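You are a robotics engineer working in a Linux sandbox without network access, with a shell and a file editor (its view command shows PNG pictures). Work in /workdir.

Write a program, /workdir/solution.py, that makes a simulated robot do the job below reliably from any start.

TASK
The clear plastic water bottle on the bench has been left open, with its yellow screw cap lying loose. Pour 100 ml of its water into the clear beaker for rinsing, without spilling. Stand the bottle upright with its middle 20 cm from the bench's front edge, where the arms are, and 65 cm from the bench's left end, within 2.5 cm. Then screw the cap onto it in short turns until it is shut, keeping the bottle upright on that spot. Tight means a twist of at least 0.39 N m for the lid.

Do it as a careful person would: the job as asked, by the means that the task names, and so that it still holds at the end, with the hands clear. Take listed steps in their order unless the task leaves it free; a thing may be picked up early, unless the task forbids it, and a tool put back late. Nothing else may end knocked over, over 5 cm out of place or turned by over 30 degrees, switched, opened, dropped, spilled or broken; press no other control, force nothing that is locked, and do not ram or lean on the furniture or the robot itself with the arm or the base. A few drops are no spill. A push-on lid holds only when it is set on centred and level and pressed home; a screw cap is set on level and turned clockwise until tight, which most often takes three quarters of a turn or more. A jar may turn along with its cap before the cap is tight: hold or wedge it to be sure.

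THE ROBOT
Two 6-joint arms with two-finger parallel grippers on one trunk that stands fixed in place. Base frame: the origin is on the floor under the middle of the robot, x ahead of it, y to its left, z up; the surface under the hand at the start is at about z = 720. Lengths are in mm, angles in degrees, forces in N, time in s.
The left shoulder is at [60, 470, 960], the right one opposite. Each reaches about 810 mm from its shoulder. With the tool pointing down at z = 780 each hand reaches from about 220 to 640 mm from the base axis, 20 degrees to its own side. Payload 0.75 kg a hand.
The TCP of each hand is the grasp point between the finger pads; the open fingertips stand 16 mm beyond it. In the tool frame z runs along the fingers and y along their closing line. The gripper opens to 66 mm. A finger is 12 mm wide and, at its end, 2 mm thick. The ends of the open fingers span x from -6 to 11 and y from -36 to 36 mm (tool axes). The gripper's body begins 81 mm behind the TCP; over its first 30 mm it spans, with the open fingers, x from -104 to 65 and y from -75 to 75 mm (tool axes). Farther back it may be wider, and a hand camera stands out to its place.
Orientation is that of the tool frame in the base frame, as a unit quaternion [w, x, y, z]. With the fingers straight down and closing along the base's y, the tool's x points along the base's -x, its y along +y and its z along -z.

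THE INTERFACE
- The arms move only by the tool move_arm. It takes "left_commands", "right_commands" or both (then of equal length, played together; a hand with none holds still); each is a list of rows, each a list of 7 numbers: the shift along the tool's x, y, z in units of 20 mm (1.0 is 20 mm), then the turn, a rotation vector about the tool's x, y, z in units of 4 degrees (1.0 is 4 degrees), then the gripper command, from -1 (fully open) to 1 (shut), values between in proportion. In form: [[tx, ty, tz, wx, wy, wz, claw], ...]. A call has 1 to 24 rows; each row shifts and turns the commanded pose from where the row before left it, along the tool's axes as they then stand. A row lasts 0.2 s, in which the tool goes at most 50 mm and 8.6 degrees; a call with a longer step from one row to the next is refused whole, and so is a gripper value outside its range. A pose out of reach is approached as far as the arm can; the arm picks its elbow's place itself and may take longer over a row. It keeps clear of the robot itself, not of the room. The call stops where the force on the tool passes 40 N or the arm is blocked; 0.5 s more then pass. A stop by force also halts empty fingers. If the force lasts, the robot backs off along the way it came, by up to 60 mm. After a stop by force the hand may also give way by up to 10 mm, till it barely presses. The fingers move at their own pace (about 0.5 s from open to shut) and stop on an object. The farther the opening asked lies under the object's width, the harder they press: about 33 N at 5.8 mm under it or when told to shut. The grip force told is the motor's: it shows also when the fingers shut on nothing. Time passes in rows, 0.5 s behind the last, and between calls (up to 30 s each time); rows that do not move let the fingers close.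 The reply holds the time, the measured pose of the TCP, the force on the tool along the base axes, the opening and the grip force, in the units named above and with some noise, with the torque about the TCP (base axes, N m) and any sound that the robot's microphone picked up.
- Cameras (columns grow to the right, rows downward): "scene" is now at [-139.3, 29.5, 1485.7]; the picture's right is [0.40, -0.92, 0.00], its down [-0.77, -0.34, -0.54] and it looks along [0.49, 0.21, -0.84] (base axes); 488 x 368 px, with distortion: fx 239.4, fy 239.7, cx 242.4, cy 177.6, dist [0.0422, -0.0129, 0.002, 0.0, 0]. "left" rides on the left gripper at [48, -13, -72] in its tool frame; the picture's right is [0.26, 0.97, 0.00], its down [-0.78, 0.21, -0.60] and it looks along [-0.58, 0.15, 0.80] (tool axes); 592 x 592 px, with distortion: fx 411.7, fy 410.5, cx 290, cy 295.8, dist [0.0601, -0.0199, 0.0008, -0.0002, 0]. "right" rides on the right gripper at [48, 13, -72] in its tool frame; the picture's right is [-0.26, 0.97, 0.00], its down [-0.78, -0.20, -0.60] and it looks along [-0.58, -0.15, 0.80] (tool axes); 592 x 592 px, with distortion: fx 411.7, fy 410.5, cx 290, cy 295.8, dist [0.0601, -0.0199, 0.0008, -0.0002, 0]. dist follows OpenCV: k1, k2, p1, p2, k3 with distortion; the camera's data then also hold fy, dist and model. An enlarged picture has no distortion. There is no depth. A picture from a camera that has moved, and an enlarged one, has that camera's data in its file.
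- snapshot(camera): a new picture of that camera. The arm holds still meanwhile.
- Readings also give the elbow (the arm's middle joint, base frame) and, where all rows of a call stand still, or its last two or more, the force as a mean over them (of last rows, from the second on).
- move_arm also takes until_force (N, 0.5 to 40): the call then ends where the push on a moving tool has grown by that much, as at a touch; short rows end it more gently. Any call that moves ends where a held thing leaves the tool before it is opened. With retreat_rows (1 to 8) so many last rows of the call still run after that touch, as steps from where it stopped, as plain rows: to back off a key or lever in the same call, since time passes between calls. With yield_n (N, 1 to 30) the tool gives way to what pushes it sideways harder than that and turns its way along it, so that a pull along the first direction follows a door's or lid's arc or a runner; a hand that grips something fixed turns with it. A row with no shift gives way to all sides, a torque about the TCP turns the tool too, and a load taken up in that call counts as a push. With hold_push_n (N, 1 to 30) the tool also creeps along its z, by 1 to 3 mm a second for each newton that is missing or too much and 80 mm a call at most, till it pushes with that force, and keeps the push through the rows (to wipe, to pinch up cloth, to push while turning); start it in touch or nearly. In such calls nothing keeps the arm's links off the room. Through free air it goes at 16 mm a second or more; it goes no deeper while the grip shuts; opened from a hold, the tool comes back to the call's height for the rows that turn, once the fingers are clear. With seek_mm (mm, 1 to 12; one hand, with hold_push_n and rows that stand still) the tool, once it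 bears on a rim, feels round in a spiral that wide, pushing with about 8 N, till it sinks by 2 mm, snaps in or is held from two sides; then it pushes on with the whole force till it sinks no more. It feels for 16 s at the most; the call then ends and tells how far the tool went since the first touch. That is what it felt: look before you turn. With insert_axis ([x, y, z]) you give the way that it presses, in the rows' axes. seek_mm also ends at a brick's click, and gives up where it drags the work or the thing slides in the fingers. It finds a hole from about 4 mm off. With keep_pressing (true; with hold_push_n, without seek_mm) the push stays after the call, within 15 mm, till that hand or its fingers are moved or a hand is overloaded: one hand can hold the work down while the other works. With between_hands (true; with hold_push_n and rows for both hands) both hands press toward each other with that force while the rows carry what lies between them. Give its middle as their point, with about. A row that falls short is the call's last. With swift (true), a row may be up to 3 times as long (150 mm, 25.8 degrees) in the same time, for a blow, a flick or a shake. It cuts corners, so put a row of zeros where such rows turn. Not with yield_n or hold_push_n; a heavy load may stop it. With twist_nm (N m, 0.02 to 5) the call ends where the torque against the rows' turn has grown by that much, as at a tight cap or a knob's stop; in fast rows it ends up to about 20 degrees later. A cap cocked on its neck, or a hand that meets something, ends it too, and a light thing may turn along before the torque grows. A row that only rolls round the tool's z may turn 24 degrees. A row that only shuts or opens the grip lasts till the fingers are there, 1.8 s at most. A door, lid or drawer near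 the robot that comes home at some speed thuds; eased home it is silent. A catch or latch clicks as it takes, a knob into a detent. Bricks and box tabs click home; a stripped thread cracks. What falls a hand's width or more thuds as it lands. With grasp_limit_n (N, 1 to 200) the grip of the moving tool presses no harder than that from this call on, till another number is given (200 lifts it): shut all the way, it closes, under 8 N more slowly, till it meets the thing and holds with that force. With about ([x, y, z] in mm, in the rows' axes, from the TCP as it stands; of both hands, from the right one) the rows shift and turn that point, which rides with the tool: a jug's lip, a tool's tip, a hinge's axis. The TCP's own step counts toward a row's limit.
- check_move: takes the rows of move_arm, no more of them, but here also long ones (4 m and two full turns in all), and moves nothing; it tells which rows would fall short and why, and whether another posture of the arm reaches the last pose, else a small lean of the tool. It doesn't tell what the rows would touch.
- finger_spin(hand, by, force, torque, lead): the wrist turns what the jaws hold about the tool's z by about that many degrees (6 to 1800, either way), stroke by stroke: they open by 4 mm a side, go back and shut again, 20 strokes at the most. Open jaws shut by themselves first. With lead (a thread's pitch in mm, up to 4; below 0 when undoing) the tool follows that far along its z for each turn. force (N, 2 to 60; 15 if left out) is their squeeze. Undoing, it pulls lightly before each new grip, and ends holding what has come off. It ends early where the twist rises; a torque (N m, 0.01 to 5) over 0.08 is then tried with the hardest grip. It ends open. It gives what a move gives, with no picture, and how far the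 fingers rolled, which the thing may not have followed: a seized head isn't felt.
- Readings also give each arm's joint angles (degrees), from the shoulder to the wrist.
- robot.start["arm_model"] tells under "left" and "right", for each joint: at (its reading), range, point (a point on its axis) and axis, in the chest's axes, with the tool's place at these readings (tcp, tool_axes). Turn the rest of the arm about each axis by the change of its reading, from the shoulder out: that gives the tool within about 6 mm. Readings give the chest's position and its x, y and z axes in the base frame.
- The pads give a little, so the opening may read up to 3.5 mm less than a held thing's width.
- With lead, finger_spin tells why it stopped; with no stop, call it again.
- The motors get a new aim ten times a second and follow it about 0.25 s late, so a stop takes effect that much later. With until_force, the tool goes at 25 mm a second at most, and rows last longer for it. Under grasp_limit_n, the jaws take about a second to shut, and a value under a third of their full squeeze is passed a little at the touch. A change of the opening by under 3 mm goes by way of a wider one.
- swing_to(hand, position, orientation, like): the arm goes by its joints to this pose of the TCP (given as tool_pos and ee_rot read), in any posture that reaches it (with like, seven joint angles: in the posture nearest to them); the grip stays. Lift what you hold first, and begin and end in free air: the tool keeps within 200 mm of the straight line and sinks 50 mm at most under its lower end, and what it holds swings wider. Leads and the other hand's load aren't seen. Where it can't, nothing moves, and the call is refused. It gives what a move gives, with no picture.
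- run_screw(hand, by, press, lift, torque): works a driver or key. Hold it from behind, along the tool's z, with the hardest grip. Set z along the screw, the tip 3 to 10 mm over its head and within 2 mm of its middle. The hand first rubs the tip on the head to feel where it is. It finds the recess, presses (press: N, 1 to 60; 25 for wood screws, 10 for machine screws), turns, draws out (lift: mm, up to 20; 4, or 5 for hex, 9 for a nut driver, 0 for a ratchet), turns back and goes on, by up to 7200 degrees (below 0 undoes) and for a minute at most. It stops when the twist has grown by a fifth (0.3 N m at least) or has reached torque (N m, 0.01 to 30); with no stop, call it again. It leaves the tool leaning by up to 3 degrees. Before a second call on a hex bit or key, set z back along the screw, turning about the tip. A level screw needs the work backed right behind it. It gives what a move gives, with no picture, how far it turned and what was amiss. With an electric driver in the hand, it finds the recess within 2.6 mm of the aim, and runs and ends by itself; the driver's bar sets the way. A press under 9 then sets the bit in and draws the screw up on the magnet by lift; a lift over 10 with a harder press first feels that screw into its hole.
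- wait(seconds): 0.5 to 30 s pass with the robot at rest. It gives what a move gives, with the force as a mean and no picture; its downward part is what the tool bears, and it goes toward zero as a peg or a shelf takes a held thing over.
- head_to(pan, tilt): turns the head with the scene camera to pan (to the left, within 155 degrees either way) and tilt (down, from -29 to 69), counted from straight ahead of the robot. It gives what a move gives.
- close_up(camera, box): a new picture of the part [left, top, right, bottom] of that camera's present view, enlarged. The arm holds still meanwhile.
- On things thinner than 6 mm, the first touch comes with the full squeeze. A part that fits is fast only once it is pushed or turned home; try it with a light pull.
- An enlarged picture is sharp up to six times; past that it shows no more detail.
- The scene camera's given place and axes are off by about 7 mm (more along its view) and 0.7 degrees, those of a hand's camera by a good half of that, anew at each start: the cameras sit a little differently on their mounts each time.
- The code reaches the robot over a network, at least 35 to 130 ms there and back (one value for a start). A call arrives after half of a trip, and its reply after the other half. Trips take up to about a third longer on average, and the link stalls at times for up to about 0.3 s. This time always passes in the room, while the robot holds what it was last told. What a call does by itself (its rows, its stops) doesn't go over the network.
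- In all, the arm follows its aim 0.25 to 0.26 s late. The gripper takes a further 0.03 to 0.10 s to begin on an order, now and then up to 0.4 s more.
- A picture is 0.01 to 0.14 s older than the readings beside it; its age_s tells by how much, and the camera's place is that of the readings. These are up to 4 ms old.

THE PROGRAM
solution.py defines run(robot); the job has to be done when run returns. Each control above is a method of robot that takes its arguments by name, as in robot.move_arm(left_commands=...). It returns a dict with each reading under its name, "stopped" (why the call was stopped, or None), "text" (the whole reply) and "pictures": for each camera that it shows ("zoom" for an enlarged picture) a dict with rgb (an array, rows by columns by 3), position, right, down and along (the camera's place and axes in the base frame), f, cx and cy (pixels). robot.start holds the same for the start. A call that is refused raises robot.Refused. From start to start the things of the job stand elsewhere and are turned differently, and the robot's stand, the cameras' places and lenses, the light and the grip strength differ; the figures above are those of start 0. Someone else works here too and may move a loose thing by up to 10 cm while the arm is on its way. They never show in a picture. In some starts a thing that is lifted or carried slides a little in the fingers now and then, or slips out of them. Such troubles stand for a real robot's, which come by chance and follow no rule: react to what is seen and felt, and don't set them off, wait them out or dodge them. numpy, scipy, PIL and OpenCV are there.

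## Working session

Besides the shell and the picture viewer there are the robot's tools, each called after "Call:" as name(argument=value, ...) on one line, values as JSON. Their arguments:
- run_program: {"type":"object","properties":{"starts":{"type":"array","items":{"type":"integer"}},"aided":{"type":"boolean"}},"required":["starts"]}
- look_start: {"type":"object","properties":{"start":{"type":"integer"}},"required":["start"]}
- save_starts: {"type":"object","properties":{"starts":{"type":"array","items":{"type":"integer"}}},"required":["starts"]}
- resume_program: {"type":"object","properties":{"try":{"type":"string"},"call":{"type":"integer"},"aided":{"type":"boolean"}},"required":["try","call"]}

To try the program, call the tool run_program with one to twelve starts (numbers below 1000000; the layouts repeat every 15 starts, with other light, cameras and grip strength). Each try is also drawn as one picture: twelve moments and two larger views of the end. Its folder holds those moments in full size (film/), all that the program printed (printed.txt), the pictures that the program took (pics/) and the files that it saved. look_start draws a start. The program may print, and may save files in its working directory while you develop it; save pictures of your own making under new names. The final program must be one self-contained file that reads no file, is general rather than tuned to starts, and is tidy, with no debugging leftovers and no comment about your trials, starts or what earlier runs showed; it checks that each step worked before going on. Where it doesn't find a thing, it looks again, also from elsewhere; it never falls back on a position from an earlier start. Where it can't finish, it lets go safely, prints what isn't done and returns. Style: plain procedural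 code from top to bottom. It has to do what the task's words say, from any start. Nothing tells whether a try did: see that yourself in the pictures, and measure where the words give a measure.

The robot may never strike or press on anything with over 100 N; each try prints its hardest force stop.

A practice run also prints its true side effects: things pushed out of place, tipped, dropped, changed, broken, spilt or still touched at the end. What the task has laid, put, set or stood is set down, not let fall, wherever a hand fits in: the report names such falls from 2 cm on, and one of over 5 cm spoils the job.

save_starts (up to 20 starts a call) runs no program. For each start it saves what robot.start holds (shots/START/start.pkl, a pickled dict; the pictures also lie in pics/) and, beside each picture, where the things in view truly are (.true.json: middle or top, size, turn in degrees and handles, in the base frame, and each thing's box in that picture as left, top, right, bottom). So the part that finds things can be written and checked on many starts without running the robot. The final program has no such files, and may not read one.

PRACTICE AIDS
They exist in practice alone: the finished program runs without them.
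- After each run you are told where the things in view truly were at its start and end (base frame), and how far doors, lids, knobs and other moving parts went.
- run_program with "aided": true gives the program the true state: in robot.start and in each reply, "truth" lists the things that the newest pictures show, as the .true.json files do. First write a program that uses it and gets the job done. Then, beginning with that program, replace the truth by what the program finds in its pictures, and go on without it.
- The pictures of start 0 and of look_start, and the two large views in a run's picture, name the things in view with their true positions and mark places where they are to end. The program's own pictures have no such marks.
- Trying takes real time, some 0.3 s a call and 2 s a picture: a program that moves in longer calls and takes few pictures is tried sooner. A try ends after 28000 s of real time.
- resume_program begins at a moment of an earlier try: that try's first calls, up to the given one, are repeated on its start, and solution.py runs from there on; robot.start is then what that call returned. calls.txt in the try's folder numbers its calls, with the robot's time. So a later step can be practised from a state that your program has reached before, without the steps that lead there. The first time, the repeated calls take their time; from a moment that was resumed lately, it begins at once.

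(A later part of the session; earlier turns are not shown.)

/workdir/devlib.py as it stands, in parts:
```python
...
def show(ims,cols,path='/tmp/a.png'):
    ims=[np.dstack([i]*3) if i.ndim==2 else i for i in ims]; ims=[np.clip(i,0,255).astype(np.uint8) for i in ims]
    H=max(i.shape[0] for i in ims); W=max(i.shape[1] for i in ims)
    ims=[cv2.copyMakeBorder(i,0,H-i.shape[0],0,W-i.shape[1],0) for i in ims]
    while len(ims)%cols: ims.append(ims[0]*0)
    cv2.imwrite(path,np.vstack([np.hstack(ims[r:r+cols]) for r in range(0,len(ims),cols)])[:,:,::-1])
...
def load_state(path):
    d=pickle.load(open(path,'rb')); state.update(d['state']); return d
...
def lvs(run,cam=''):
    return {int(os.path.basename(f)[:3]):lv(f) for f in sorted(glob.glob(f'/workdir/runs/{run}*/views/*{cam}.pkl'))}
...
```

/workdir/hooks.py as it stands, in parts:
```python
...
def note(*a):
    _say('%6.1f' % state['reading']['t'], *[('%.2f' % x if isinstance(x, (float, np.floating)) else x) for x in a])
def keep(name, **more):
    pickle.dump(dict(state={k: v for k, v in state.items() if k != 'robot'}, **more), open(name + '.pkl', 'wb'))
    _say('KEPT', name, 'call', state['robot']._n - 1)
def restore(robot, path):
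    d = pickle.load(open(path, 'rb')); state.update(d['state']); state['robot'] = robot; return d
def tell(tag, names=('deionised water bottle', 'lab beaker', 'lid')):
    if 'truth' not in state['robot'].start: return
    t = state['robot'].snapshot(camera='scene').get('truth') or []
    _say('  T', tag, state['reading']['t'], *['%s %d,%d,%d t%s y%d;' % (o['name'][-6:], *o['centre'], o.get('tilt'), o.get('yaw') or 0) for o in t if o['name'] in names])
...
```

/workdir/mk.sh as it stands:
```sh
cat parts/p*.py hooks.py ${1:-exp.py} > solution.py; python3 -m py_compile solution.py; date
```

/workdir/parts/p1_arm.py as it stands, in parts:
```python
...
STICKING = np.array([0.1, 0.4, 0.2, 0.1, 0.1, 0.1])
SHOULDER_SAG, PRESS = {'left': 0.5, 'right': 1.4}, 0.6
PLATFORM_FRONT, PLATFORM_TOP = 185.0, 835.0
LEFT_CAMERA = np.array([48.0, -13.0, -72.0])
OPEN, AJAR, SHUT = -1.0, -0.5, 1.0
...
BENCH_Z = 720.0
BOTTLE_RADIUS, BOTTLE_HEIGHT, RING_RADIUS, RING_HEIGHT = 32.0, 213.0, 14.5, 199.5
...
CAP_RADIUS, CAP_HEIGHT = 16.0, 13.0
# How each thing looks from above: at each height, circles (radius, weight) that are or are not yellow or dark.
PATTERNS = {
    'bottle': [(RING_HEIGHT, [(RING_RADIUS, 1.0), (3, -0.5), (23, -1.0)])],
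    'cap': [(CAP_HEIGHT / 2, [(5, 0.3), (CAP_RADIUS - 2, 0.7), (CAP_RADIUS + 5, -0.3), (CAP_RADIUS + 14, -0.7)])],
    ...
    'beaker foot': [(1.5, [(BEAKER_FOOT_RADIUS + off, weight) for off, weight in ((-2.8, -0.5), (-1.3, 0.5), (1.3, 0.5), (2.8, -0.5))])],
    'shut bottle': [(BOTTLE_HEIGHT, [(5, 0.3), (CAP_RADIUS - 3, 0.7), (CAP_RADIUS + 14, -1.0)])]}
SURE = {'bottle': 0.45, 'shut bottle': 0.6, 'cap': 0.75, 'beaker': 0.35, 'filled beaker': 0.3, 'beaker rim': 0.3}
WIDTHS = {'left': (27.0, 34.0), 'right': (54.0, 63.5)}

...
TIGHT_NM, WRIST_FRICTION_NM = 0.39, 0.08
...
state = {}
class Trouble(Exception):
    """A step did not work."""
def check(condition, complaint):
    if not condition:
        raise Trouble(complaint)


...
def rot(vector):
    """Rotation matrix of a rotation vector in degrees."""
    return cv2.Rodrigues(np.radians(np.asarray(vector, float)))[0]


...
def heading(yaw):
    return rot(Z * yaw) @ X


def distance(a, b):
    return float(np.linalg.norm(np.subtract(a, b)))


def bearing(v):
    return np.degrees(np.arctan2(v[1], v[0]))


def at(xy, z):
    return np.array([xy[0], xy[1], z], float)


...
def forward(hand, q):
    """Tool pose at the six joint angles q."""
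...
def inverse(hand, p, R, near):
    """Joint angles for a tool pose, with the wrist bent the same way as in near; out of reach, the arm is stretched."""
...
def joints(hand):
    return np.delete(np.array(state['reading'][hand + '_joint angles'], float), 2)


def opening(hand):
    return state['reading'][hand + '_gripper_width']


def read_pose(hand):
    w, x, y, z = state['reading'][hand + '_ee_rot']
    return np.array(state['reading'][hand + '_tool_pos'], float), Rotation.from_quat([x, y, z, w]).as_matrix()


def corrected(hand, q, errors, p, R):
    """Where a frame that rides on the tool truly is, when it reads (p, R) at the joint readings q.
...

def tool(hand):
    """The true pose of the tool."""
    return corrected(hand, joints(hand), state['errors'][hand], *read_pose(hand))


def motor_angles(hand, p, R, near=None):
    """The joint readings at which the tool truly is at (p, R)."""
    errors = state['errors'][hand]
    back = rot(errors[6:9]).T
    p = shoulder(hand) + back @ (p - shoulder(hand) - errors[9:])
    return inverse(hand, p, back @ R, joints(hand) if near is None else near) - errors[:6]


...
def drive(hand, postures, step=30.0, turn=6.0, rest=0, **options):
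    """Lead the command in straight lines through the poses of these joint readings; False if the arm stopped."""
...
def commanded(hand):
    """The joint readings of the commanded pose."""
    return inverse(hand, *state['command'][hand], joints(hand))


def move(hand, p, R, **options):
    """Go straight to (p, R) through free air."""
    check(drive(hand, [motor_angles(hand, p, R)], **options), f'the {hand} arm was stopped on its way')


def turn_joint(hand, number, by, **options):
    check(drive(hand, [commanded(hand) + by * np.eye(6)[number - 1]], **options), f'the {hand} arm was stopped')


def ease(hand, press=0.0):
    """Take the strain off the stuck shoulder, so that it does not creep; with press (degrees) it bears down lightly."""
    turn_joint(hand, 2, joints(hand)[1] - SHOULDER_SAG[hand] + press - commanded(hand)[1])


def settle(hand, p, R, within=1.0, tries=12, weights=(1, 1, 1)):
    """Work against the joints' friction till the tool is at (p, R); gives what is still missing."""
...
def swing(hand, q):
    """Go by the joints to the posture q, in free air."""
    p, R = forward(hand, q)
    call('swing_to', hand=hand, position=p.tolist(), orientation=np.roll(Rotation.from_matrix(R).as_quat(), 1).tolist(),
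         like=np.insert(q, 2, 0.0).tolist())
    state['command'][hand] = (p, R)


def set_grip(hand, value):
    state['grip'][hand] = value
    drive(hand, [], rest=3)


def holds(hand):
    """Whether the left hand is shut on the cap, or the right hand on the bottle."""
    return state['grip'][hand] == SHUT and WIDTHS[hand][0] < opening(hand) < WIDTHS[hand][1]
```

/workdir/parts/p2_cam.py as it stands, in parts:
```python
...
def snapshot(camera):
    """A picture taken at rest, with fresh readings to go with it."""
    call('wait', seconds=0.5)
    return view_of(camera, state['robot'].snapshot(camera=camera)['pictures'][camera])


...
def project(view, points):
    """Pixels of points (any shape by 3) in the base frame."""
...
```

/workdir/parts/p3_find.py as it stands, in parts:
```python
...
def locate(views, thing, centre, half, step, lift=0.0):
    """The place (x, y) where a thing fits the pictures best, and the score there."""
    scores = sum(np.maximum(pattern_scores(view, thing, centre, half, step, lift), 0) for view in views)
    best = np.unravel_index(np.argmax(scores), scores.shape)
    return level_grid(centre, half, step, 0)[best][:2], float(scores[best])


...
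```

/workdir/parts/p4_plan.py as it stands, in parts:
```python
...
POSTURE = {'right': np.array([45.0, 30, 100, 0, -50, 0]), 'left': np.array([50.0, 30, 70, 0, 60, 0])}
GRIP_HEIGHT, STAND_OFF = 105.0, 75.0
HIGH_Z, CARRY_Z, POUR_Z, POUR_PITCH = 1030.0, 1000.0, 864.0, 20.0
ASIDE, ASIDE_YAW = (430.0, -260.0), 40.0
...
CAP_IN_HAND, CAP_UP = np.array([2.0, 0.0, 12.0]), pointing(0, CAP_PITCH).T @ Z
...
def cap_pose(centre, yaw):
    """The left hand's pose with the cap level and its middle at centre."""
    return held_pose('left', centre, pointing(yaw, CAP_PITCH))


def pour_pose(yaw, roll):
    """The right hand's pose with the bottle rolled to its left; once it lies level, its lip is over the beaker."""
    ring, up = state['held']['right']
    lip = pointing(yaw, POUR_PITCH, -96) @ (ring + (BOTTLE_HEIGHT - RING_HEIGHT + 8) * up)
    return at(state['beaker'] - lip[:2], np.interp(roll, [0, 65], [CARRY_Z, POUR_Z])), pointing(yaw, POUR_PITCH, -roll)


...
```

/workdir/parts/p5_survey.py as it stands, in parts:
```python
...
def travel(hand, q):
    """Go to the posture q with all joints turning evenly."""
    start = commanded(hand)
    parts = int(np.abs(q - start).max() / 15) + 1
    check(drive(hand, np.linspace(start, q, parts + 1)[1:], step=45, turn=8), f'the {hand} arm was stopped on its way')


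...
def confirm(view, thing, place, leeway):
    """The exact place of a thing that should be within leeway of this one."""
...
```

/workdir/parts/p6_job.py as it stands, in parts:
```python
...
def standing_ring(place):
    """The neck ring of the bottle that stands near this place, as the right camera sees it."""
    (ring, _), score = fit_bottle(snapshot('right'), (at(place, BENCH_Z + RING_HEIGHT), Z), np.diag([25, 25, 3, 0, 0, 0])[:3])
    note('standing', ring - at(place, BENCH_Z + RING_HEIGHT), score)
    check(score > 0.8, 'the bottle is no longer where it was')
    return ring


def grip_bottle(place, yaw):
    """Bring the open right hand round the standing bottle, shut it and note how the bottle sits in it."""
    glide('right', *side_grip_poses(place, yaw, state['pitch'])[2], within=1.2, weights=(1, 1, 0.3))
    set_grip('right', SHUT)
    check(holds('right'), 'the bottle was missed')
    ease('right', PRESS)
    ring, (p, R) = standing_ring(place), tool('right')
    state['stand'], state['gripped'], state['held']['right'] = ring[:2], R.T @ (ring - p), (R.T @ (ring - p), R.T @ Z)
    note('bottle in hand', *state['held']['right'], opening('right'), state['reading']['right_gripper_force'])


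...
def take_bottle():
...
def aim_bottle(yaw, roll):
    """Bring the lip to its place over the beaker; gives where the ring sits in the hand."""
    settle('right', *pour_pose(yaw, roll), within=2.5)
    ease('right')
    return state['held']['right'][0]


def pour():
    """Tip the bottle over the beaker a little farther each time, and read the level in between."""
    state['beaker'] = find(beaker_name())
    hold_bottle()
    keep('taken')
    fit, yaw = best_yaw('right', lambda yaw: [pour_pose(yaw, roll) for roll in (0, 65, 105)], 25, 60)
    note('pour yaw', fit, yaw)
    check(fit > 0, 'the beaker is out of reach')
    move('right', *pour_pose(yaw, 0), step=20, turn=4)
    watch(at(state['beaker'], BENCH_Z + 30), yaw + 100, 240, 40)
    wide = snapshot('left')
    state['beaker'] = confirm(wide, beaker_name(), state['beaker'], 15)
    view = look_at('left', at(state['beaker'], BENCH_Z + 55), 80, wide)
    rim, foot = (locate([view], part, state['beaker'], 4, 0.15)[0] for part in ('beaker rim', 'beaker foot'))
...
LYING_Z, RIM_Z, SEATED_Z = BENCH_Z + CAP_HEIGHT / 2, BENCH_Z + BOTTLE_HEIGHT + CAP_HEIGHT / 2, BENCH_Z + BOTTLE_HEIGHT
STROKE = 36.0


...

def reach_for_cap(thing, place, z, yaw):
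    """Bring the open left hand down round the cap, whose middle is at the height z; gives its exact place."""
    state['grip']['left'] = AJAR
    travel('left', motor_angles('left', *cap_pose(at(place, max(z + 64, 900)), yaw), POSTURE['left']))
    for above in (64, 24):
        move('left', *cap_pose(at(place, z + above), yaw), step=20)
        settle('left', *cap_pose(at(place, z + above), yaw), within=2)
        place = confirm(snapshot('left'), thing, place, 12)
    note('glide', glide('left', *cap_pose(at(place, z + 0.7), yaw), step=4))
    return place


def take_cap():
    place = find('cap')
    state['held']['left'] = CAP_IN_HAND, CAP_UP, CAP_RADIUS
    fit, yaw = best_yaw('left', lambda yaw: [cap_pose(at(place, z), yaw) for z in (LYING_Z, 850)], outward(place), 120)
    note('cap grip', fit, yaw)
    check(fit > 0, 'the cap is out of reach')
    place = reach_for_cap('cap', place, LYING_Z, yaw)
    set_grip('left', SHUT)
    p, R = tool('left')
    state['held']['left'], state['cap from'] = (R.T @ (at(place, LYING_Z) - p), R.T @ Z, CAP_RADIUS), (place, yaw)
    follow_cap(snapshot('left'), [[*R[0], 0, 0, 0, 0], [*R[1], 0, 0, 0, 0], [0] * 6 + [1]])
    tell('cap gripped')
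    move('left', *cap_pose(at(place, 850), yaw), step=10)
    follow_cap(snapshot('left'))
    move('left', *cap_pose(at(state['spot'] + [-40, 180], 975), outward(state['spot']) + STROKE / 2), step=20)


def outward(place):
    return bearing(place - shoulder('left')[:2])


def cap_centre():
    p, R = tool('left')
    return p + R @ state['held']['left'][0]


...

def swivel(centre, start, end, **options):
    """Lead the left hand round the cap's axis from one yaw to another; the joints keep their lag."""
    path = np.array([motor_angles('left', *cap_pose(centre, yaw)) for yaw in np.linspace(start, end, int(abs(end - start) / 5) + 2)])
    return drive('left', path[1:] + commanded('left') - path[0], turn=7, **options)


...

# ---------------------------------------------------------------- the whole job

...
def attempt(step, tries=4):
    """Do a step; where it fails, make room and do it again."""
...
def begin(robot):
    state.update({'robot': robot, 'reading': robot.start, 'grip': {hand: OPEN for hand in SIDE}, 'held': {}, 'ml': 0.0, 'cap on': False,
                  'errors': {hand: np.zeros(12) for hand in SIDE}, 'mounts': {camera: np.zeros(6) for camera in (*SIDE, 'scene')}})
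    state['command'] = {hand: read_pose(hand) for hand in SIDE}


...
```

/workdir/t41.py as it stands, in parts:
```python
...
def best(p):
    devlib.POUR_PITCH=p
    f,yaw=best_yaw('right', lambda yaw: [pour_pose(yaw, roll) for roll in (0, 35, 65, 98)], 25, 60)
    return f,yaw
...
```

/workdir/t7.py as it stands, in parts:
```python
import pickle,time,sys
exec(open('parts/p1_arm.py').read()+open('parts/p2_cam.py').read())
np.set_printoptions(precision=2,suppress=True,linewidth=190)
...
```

```bash
cd /workdir && python3 - <<'E'
def edit(p,*pairs):
    s=open(p).read()
    for a,b in pairs:
        assert s.count(a)==1,(p,a,s.count(a))
        s=s.replace(a,b)
    open(p,'w').write(s)
edit('parts/p1_arm.py',
("SHOULDER_SAG, PRESS = {'left': 0.5, 'right': 1.4}, 0.6\n",""),
("""    'shut bottle': [(BOTTLE_HEIGHT, [(5, 0.3), (CAP_RADIUS - 3, 0.7), (CAP_RADIUS + 14, -1.0)])]}
SURE = {'bottle': 0.45, 'shut bottle': 0.6, 'cap': 0.75, 'beaker': 0.35, 'filled beaker': 0.3, 'beaker rim': 0.3}
""","""    'shut bottle': [(BOTTLE_HEIGHT, [(5, 0.3), (CAP_RADIUS - 3, 0.7), (CAP_RADIUS + 14, -1.0)])],
    'lying cap': [(height, CAP_EDGE) for height in (0.5, CAP_HEIGHT - 0.7)],
    'seated cap': [(BOTTLE_HEIGHT + 5.3, CAP_EDGE), (RING_HEIGHT, [(RING_RADIUS - 1, 0.6), (RING_RADIUS + 2.5, -0.6)])]}
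SURE = {'bottle': 0.45, 'shut bottle': 0.6, 'cap': 0.75, 'lying cap': 0.9, 'seated cap': 0.7,
        'beaker': 0.35, 'filled beaker': 0.3, 'beaker rim': 0.3}
"""),
("PATTERNS = {\n","CAP_EDGE = [(CAP_RADIUS - 2, 1.0), (CAP_RADIUS + 0.5, -1.0)]\nPATTERNS = {\n"),
('''def ease(hand, press=0.0):
    """Take the strain off the stuck shoulder, so that it does not creep; with press (degrees) it bears down lightly."""
    turn_joint(hand, 2, joints(hand)[1] - SHOULDER_SAG[hand] + press - commanded(hand)[1])
''','''def shoulder_lead(hand):
    """By how many degrees the shoulder's command lies below its reading."""
    return commanded(hand)[1] - joints(hand)[1]


def resting_lead(hand):
    """Nod the arm up and down again to feel the lead at which its shoulder, stuck by friction, does not creep."""
    leads = []
    for by in (-4, 4):
        turn_joint(hand, 2, by, step=12, rest=2)
        leads.append(shoulder_lead(hand))
    note('nod', hand, *leads)
    return np.mean(leads)


def ease(hand, lead):
    turn_joint(hand, 2, lead - shoulder_lead(hand))
'''),
('''def tool(hand):
    """The true pose of the tool."""
    return corrected(hand, joints(hand), state['errors'][hand], *read_pose(hand))
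''','''def tool(hand):
    """The true pose of the tool."""
    return corrected(hand, joints(hand), state['errors'][hand], *read_pose(hand))


def tool_at(hand, q):
    """The true pose of the tool at the joint readings q."""
    return corrected(hand, q, state['errors'][hand], *forward(hand, q))
'''))
edit('parts/p4_plan.py',("1030.0, 1000.0, 864.0, 20.0","1030.0, 1000.0, 864.0, 15.0"))
s=open('parts/p6_job.py').read()
old=s[s.index("def swivel("):s.index("# ---------------------------------------------------------------- the whole job")]
new='''def round_cap(centre, yaw):
    """Joint readings with the left fingers level on both sides of the cap; the sticky shoulder and elbow stay as they are."""
    q, free = inverse('left', *read_pose('left'), joints('left')), [0, 3, 4, 5]

    def misses(angles):
        q[free] = angles
        p, R = tool_at('left', q)
        return np.r_[(R.T @ (centre - p) - state['held']['left'][0])[:2], 100 * R[:, 1] @ Z, 100 * R[:, 1] @ heading(yaw)]

    q[free] = least_squares(misses, q[free]).x
    return q


def left_yaw():
    return bearing(tool('left')[1][:, 1]) - 90


def swivel(centre, start, end, **options):
    """Lead the left hand round the cap's axis from one yaw to another; the joints keep their lag."""
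    path = np.array([round_cap(centre, yaw) for yaw in np.linspace(start, end, int(abs(end - start) / 5) + 2)])
    return drive('left', path[1:] + commanded('left') - path[0], turn=7, **options)


def twist():
    """The torque with which the left hand turns the cap shut."""
    return -tool('left')[1][:, 2] @ state['reading']['left_wrist_torque']


def wind_up(centre):
    """Turn on in small steps against the cap's resistance; gives the greatest twist."""
    yaw, most = left_yaw(), 0.0
    for step in range(8):
        swivel(centre, yaw - 1.5 * step, yaw - 1.5 * (step + 1), rest=2)
        most = max(most, twist())
        note('wind', twist(), state['reading']['right_wrist_torque'][2], opening('left'))
        if most > TIGHT_NM + 2.5 * WRIST_FRICTION_NM or not holds('left'):
            break
    return most


def come_to_seated_cap(yaw):
    """Take the open left hand up, look at the cap and come down round it with the shoulder at ease."""
    state['held']['left'] = CAP_IN_HAND + state['held']['left'][0] * Y, CAP_UP, CAP_RADIUS
    set_grip('left', AJAR)
    p, R = tool('left')
    move('left', at(p, max(p[2], SEATED_Z + 80)), R, step=10)
    travel('left', motor_angles('left', *cap_pose(at(state['stand'], SEATED_Z + 70), yaw), POSTURE['left']))
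    swing('left', joints('left'))
    lead = resting_lead('left')
    reach_for_cap('seated cap', state['stand'], SEATED_Z - 2, yaw, 2.5)
    ease('left', lead + 0.2)


def grip_seated_cap(yaw):
    """Centre the left hand on the cap, on a bottle that stands straight, and shut it; gives the cap's middle."""
    if not -6 < cap_centre()[2] - SEATED_Z < 2.5:
        come_to_seated_cap(yaw)
    place = confirm(snapshot('left'), 'seated cap', state['stand'], 15)
    if distance(place, state['stand']) > 5:
        set_grip('right', OPEN)
        grip_bottle(standing_ring(state['stand'])[:2], bearing(tool('right')[1][:, 2]))
        place = state['stand'] = confirm(snapshot('left'), 'seated cap', state['stand'], 8)
    centre = at(place, SEATED_Z - 1)
    settle('left', *tool_at('left', round_cap(centre, yaw)), 1.2, 4, (1, 1, 0.3))
    note('cap in tool', tool('left')[1].T @ (centre - tool('left')[0]))
    set_grip('left', SHUT)
    check(holds('left') and holds('right'), 'the cap or the bottle is not held')
    return centre


def tighten():
    """Screw the cap on in short strokes, while the right hand holds the bottle, till it resists twice running."""
    if not holds('right'):
        take_bottle()
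    start, end = outward(state['stand']) + STROKE / 2, outward(state['stand']) - STROKE / 2
    come_to_seated_cap(start)
    resisted = 0
    for stroke in range(30):
        centre = grip_seated_cap(start)
        free = swivel(centre, start, end, twist_nm=0.45)
        note('stroke', stroke, free, left_yaw() - end, twist(), tool('left')[1].T @ (centre - tool('left')[0]), tool('right')[0]); tell('')
        resisted = resisted + 1 if (not free or twist() > 0.3) and wind_up(centre) > TIGHT_NM + WRIST_FRICTION_NM else 0
        set_grip('left', AJAR)
        if resisted == 2:
            tell('tight')
            keep('tight')
            return
        swivel(centre, left_yaw(), start)
    raise Trouble('the cap did not get tight')


'''
edit('parts/p6_job.py',(old,new),
("    ease('right', PRESS)\n","    ease('right', -0.7)\n"),
("""    settle('right', *pour_pose(yaw, roll), within=2.5)
    ease('right')
""","""    lead = resting_lead('right')
    settle('right', *pour_pose(yaw, roll), within=2.5)
    ease('right', lead)
"""),
("for roll in (0, 65, 105)], 25, 60)","for roll in (0, 35, 65, 98)], 25, 60)"),
("def reach_for_cap(thing, place, z, yaw):","def reach_for_cap(thing, place, z, yaw, within):"),
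("cap_pose(at(place, z + 0.7), yaw), step=4))","cap_pose(at(place, z), yaw), 4, within))"),
("place = reach_for_cap('cap', place, LYING_Z, yaw)","place = reach_for_cap('lying cap', place, LYING_Z + 0.7, yaw, 1.0)"),
)
E
./mk.sh; grep -n "KEPT" runs/019_start28/notes.txt runs/019_start31/notes.txt runs/019_start40/notes.txt; cat exp.py; grep -n "def restore" -A3 hooks.py
```

```text
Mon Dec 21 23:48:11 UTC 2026
runs/019_start28/notes.txt:2:KEPT survey call 71
runs/019_start28/notes.txt:16:KEPT taken call 125
runs/019_start28/notes.txt:22:KEPT tilted call 138
runs/019_start28/notes.txt:71:KEPT poured call 203
runs/019_start28/notes.txt:83:KEPT cap call 241
runs/019_start28/notes.txt:92:KEPT stood call 273
runs/019_start28/notes.txt:97:KEPT seated call 292
runs/019_start31/notes.txt:2:KEPT survey call 71
runs/019_start31/notes.txt:25:KEPT taken call 152
runs/019_start31/notes.txt:31:KEPT tilted call 166
runs/019_start31/notes.txt:112:KEPT poured call 281
runs/019_start31/notes.txt:124:KEPT cap call 317
runs/019_start31/notes.txt:133:KEPT stood call 358
runs/019_start31/notes.txt:138:KEPT seated call 376
runs/019_start31/notes.txt:220:KEPT tight call 649
runs/019_start40/notes.txt:2:KEPT survey call 71
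runs/019_start40/notes.txt:16:KEPT taken call 112
runs/019_start40/notes.txt:22:KEPT tilted call 126
runs/019_start40/notes.txt:75:KEPT poured call 202
runs/019_start40/notes.txt:87:KEPT cap call 241
runs/019_start40/notes.txt:96:KEPT stood call 270
runs/019_start40/notes.txt:101:KEPT seated call 289
runs/019_start40/notes.txt:144:KEPT tight call 429

10:def restore(robot, path):
11-    d = pickle.load(open(path, 'rb')); state.update(d['state']); state['robot'] = robot; return d
12-def tell(tag, names=('deionised water bottle', 'lab beaker', 'lid')):
13-    if 'truth' not in state['robot'].start: return
```

```bash
cd /workdir && cat > exp.py <<'E'
def run(robot):
    begin(robot)
    restore(robot, '/workdir/runs/019_start28/seated.pkl')
    state['reading'] = robot.start
    attempt(tighten, 2)
    attempt(leave_bottle, 1)
    tell('end')
E
./mk.sh; sed -n 288,294p runs/019_start28/calls.txt
```

```text
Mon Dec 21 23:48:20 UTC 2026
288 401.1 s move_arm
289 401.9 s move_arm
290 402.7 s move_arm
291 403.4 s move_arm
292 403.5 s snapshot
293 404.9 s move_arm
294 407.3 s move_arm
```

Call:
resume_program(try="019_start28", call=291, aided=true)

```text
start 28: the program ran to its end; ended at 568 s after 157 calls; force stops 0; side effects: none; picture: runs/020_start28/film.png
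truly, at the start (base frame, mm): deionised water bottle middle [516.0, -88.0, 826.0], turned -118.0 degrees; lab beaker middle [504.0, 109.0, 767.0], turned 169.0 degrees; bench top top [610.0, -320.0, 720.0], turned -90.0 degrees; lid middle [390.0, 100.0, 726.0], turned -90.0 degrees; sponge middle [570.0, 230.0, 735.0]; creased connector part middle [609.0, -190.0, 736.0], turned -105.0 degrees; tester socket contacts middle [698.0, 100.0, 773.0], slid to -0.0 (shut 0.0, open 2.0); lot card middle [590.0, -300.0, 721.0], turned -95.0 degrees; tester switch middle [657.0, 0.0, 746.0], turned to -12.0 degrees (shut -12.0, open 12.0)
truly, at the end (base frame, mm): deionised water bottle middle [447.0, 14.0, 826.0], turned -117.0 degrees; lab beaker middle [504.0, 109.0, 767.0], turned 169.0 degrees; bench top top [610.0, -320.0, 720.0], turned -90.0 degrees; lid middle [447.0, 14.0, 930.0], turned -11.0 degrees; lot card middle [590.0, -300.0, 721.0], turned -95.0 degrees; creased connector part middle [609.0, -190.0, 736.0], turned -105.0 degrees; ioniser fan middle [670.0, 549.0, 835.0], turned to -0.0 degrees (shut 0.0, open 360.0); part tray middle [750.0, -300.0, 724.0], turned -90.0 degrees; tester switch middle [657.0, 0.0, 746.0], turned to -12.0 degrees (shut -12.0, open 12.0); connector part middle [773.0, -276.0, 739.0], turned -93.0 degrees; connector part middle [773.0, -230.0, 739.0], turned -87.0 degrees
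truly, parts that move: tester socket contacts slides from 0 (shut) to 2 (open) mm: -0 at the start, -0 to -0 on the way, -0 at the end; tester switch turns from -12 (shut) to 12 (open) degrees: -12 at the start, -12 to -12 on the way, -12 at the end; ioniser fan turns from 0 (shut) to 360 (open) degrees: -0 at the start, -0 to -0 on the way, -0 at the end; test button slides from 0 (shut) to 3 (open) mm: -0 at the start, -0 to -0 on the way, -0 at the end; parts scale tare button slides from 0 (shut) to 2 (open) mm: -0 at the start, -0 to -0 on the way, -0 at the end; ioniser switch turns from -12 (shut) to 12 (open) degrees: -12 at the start, -12 to -12 on the way, -12 at the end
```

```bash
cd /workdir; cut -c1-130 runs/020_start28/notes.txt | sed 's/beaker [^;]*;//'
```

```text
 411.6 nod left -2.90 -0.40
 423.6 confirm seated cap [ 0.  -0.6] 0.95
 435.6 confirm seated cap [-0.9  0. ] 0.95
 440.7 glide [0.43 0.73 2.31]
 442.6 confirm seated cap [-0.3 -0.6] 0.83
 443.7 cap in tool [1.35 0.92 9.89]
 447.4 stroke 0 True 0.35 0.06 [3.09 1.19 9.46] [446.59  10.22 824.99]
  T  447.4 bottle 450,13,827 t0 y-118;  lid 449,13,933 t0 y-144;
 452.3 confirm seated cap [-0.3 -0.9] 0.96
 453.5 cap in tool [ 2.21 -0.42  9.32]
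 457.2 stroke 1 True 0.08 -0.02 [1.94 1.18 9.26] [445.94  10.8  825.53]
  T  457.2 bottle 449,14,827 t0 y-118;  lid 448,14,933 t0 y-180;
 462.1 confirm seated cap [-3.9 -2.1] 0.92
 464.0 cap in tool [3.31 0.62 9.58]
 467.7 stroke 2 True 0.85 0.02 [2.12 1.68 9.6 ] [444.51  11.97 825.86]
  T  467.7 bottle 447,15,827 t2 y-117;  lid 444,13,933 t2 y144;
 472.6 confirm seated cap [-4.5 -1.5] 0.99
 473.8 cap in tool [2.42 0.61 9.61]
 477.5 stroke 3 True 0.40 0.07 [1.58 0.86 9.91] [444.81  11.65 825.72]
  T  477.5 bottle 447,15,827 t2 y-117;  lid 445,13,932 t2 y108;
 482.3 confirm seated cap [-4.2 -1.2] 1.01
 482.3 cap in tool [2.63 0.68 9.75]
 486.5 stroke 4 True 0.06 0.00 [1.6  0.89 9.91] [444.72  11.78 825.68]
  T  486.5 bottle 447,15,827 t2 y-117;  lid 445,14,932 t2 y72;
 491.3 confirm seated cap [-5.1 -0.6] 1.03
 493.9 standing [-0.53  0.53 -1.06] 1.44
 502.8 standing [-0.78  1.03 -0.81] 1.26
 502.8 bottle in hand [-92.55   1.04 -15.93] [-0.98 -0.   -0.18] 58.60 31.50
 504.6 confirm seated cap [-2.1  0.9] 1.03
 506.5 cap in tool [2.42 1.05 8.29]
 510.2 stroke 5 True 0.34 0.03 [2.93 0.5  9.04] [445.71  12.92 825.05]
  T  510.2 bottle 448,15,827 t1 y-118;  lid 447,15,931 t1 y36;
 515.1 confirm seated cap [-0.6 -0.9] 1.01
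 516.9 cap in tool [ 2.58 -0.02  8.87]
 520.8 stroke 6 True 1.21 0.23 [ 0.79 -0.39  8.83] [444.51  13.02 824.88]
  T  520.8 bottle 447,16,827 t0 y-117;  lid 446,16,930 t0 y2;
 525.7 confirm seated cap [-2.1  0.6] 0.97
 525.7 cap in tool [2.44 1.05 8.84]
 529.3 STOPPED move_arm stopped in row 4 (left hand): the torque grew by the amount asked; the commanded pose is now the measured 
 529.3 stroke 7 False 25.61 -0.08 [ 3.38 -0.45  8.27] [444.17  13.17 824.82]
  T  529.3 bottle 447,16,827 t0 y-118;  lid 447,16,930 t0 y-8;
 530.5 wind 0.22 -0.12 30.70
 531.7 wind 0.49 -0.39 30.70
 532.9 wind 0.59 -0.47 30.70
 534.1 wind 0.64 -0.60 30.70
 538.0 confirm seated cap [-0.3  0.3] 0.95
 538.0 cap in tool [2.23 0.44 9.66]
 541.0 STOPPED move_arm stopped in row 3 (left hand): the torque grew by the amount asked; the commanded pose is now the measured 
 541.0 stroke 8 False 29.83 -0.45 [2.2  0.7  9.64] [444.7   12.83 825.07]
  T  541.0 bottle 447,15,827 t0 y-118;  lid 448,15,930 t0 y-11;
 542.3 wind -0.19 0.15 30.20
 543.5 wind 0.15 -0.10 30.20
 544.7 wind 0.37 -0.40 30.20
 545.9 wind 0.66 -0.61 30.20
  T tight 547.3 bottle 448,15,827 t1 y-118;  lid 449,16,930 t1 y-12;
KEPT tight call 139
 567.3 find shut bottle [439.5  12.5] 1.00
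 567.3 end 8.51
  T end 567.3 bottle 447,14,826 t0 y-117;  lid 447,14,930 t0 y-11;
```

```bash
cd /workdir && cat > t44.py <<'E'
from devlib import *
V=lvs('020_start28','left')
d=load_state('runs/019_start28/seated.pkl'); neck=state['stand']; print(neck)
ims=[]
for n in list(V)[2:5]:
    v=V[n]; im=v['rgb'].copy(); pl,sc=locate([v],'seated cap',neck,20,0.3); print(n,pl-neck,sc)
    for z,r,c in ((BENCH_Z+218.3,15.25,(255,0,0)),(BENCH_Z+RING_HEIGHT,RING_RADIUS+.75,(0,0,255))):
        for a in range(0,360,10): cv2.circle(im,tuple(np.round(project(v,at(pl,z)+r*heading(a))).astype(int)),1,c,-1)
    c=project(v,at(neck,930)).astype(int); y0=np.clip(c[1]-150,0,292); x0=np.clip(c[0]-150,0,292)
    ims.append(im[y0:y0+300,x0:x0+300])
show(ims,3)
E
python3 t44.py
```

```text
[446.5  13.1]
47 [-0.3 -0.6] 0.8313397169113159
55 [-0.3 -0.9] 0.9559186697006226
63 [-3.9 -2.1] 0.9186731576919556
```

View /tmp/a.png

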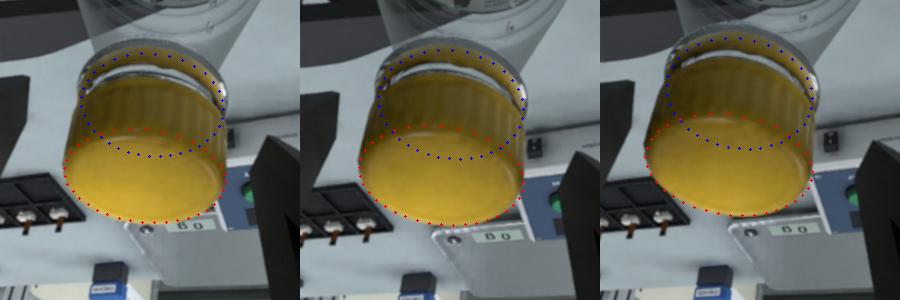

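```bash
cd /workdir && sed -n 270,275p runs/019_start28/calls.txt; cat > exp.py <<'E'
_follow_cap = follow_cap
def follow_cap(view, freedoms=None):
    _follow_cap(view, freedoms)
    c = state['held']['left']
    state['held']['left'] = c[0], rot(X * 9) @ c[1], c[2]
def run(robot):
    begin(robot)
    restore(robot, '/workdir/runs/019_start28/stood.pkl')
    state['reading'] = robot.start
    state['stand'] = standing_ring(state['stand'])[:2]
    attempt(seat_cap, 1)
    snapshot('right')
    attempt(tighten, 1)
    snapshot('right')
    tell('end')
E
./mk.sh
```

```text
270 385.6 s move_arm
271 386.6 s wait
272 386.7 s snapshot
273 387.5 s snapshot
274 390.1 s move_arm
275 390.8 s move_arm
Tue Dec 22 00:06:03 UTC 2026
```

Call:
resume_program(try="019_start28", call=271, aided=true)

```text
start 28: the program ran to its end; ended at 522 s after 130 calls; force stops 0; side effects: water bottle is still touched; picture: runs/021_start28/film.png
truly, at the start (base frame, mm): deionised water bottle middle [516.0, -88.0, 826.0], turned -118.0 degrees; lab beaker middle [504.0, 109.0, 767.0], turned 169.0 degrees; bench top top [610.0, -320.0, 720.0], turned -90.0 degrees; lid middle [390.0, 100.0, 726.0], turned -90.0 degrees; sponge middle [570.0, 230.0, 735.0]; creased connector part middle [609.0, -190.0, 736.0], turned -105.0 degrees; tester socket contacts middle [698.0, 100.0, 773.0], slid to -0.0 (shut 0.0, open 2.0); lot card middle [590.0, -300.0, 721.0], turned -95.0 degrees; tester switch middle [657.0, 0.0, 746.0], turned to -12.0 degrees (shut -12.0, open 12.0)
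truly, at the end (base frame, mm): deionised water bottle middle [448.0, 14.0, 827.0], turned -118.0 degrees; lab beaker middle [504.0, 109.0, 767.0], turned 169.0 degrees; bench top top [610.0, -320.0, 720.0], turned -90.0 degrees; lid middle [449.0, 15.0, 930.0], turned -14.0 degrees; test button middle [700.0, 18.0, 776.0], slid to -0.0 (shut 0.0, open 3.0); sponge middle [570.0, 230.0, 735.0]; tester socket contacts middle [698.0, 100.0, 773.0], slid to -0.0 (shut 0.0, open 2.0); continuity tester middle [720.0, 60.0, 748.0], turned -90.0 degrees; lot card middle [590.0, -300.0, 721.0], turned -95.0 degrees; parts scale tare button middle [814.0, -125.0, 739.0], slid to -0.0 (shut 0.0, open 2.0); connector part middle [773.0, -230.0, 739.0], turned -87.0 degrees; connector part middle [773.0, -276.0, 739.0], turned -93.0 degrees; part tray middle [750.0, -300.0, 724.0], turned -90.0 degrees
truly, parts that move: tester socket contacts slides from 0 (shut) to 2 (open) mm: -0 at the start, -0 to -0 on the way, -0 at the end; tester switch turns from -12 (shut) to 12 (open) degrees: -12 at the start, -12 to -12 on the way, -12 at the end; ioniser fan turns from 0 (shut) to 360 (open) degrees: -0 at the start, -0 to -0 on the way, -0 at the end; test button slides from 0 (shut) to 3 (open) mm: -0 at the start, -0 to -0 on the way, -0 at the end; parts scale tare button slides from 0 (shut) to 2 (open) mm: -0 at the start, -0 to -0 on the way, -0 at the end
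```

```bash
cd /workdir && cut -c1-130 runs/021_start28/notes.txt | sed 's/beaker [^;]*;//' | grep -vE "confirm|cap in tool"
```

```text
 387.5 standing [-0.78  0.   -0.69] 1.29
 392.8 cap in hand [ 3.9   0.44 13.2 ] [-0.33  0.   -0.95] 14.86 30.40 32.60
 403.6 lowered [ -0.39  -1.01 933.5 ]
  T seated 403.6 bottle 448,14,827 t0 y-118;  lid 448,14,935 t9 y-109;
 413.5 nod left -2.90 -0.40
 432.5 glide [-0.5  -0.22 -1.7 ]
 439.8 stroke 0 True 0.03 -0.02 [ 3.1   1.63 10.21] [445.75  10.86 825.12]
  T  439.8 bottle 449,14,827 t0 y-118;  lid 448,14,933 t0 y-148;
 448.8 stroke 1 True 0.06 0.01 [ 2.08  1.88 10.26] [445.23  11.37 825.44]
  T  448.8 bottle 448,14,827 t1 y-118;  lid 447,14,933 t1 y176;
 457.9 stroke 2 True -0.04 -0.06 [1.91 2.46 9.62] [444.53  11.94 825.37]
  T  457.9 bottle 447,15,827 t1 y-117;  lid 446,15,932 t1 y140;
 468.6 stroke 3 True 0.20 0.02 [1.15 1.39 9.53] [444.93  11.54 825.33]
  T  468.6 bottle 447,15,827 t1 y-117;  lid 445,14,932 t1 y104;
 477.5 stroke 4 True 0.20 0.02 [0.76 0.72 9.79] [444.44  11.93 825.26]
  T  477.5 bottle 447,15,827 t1 y-117;  lid 445,14,931 t1 y68;
 486.5 stroke 5 True -0.03 -0.06 [0.92 0.3  9.43] [444.21  12.12 825.24]
  T  486.5 bottle 447,15,827 t1 y-117;  lid 445,14,931 t1 y32;
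 496.3 stroke 6 True 1.35 0.32 [ 1.72 -0.74 10.49] [444.85  11.67 825.49]
  T  496.3 bottle 448,15,827 t1 y-117;  lid 446,14,931 t1 y-3;
 497.7 wind 0.34 -0.31 30.60
 498.9 wind 0.39 -0.41 30.60
 500.1 wind 0.45 -0.46 30.60
 501.3 wind 0.44 -0.48 30.60
 502.5 wind 0.52 -0.50 30.60
 503.7 wind 0.52 -0.56 30.60
 504.9 wind 0.57 -0.61 30.60
 506.1 wind 0.60 -0.57 30.60
 516.2 STOPPED move_arm stopped in row 3 (left hand): the torque grew by the amount asked; the commanded pose is now the measured 
 516.2 stroke 7 False 27.68 -0.19 [2.21 0.01 7.42] [445.06  11.13 824.83]
  T  516.2 bottle 448,14,827 t0 y-118;  lid 448,15,930 t0 y-14;
 517.5 wind 0.00 -0.07 30.40
 518.7 wind 0.37 -0.28 30.40
 519.8 wind 0.59 -0.50 30.40
  T tight 521.2 bottle 448,14,827 t1 y-118;  lid 449,15,930 t1 y-14;
KEPT tight call 127
  T end 522.3 bottle 448,14,827 t1 y-118;  lid 449,15,930 t1 y-14;
```

```bash
cd /workdir && cat > ed.py <<'E'
def edit(p,*pairs):
    s=open(p).read()
    for a,b in pairs:
        assert s.count(a)==1,(p,a,s.count(a))
        s=s.replace(a,b)
    open(p,'w').write(s)
E
python3 - <<'E'
from ed import edit
edit('parts/p6_job.py',
("STROKE = 36.0\n","STROKE, LEAST_TURN = 36.0, 120.0\n"),
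('''def tighten():
''','''def loosen(start, end):
    """Turn a cocked cap back till it is free, so that it can drop level on the neck."""
    for _ in range(int(state['turned'] / STROKE) + 2):
        centre = grip_seated_cap(end)
        swivel(centre, end, start)
        set_grip('left', AJAR)
        note('loosen'); tell('')
        swivel(centre, left_yaw(), end)
    state['turned'] = 0.0


def tighten():
'''),
('''        set_grip('left', AJAR)
        if resisted == 2:
''','''        state['turned'] += start - left_yaw()
        set_grip('left', AJAR)
        if resisted and state['turned'] < LEAST_TURN:
            loosen(start, end)
            raise Trouble('the cap was cocked')
        if resisted == 2:
'''),
("'held': {}, 'ml': 0.0, 'cap on': False,\n                  'errors'","'held': {},\n                  'ml': 0.0, 'cap on': False, 'turned': 0.0,\n                  'errors'"))
E
: > exp.py; ./mk.sh
```

```text
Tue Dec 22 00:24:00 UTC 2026
```

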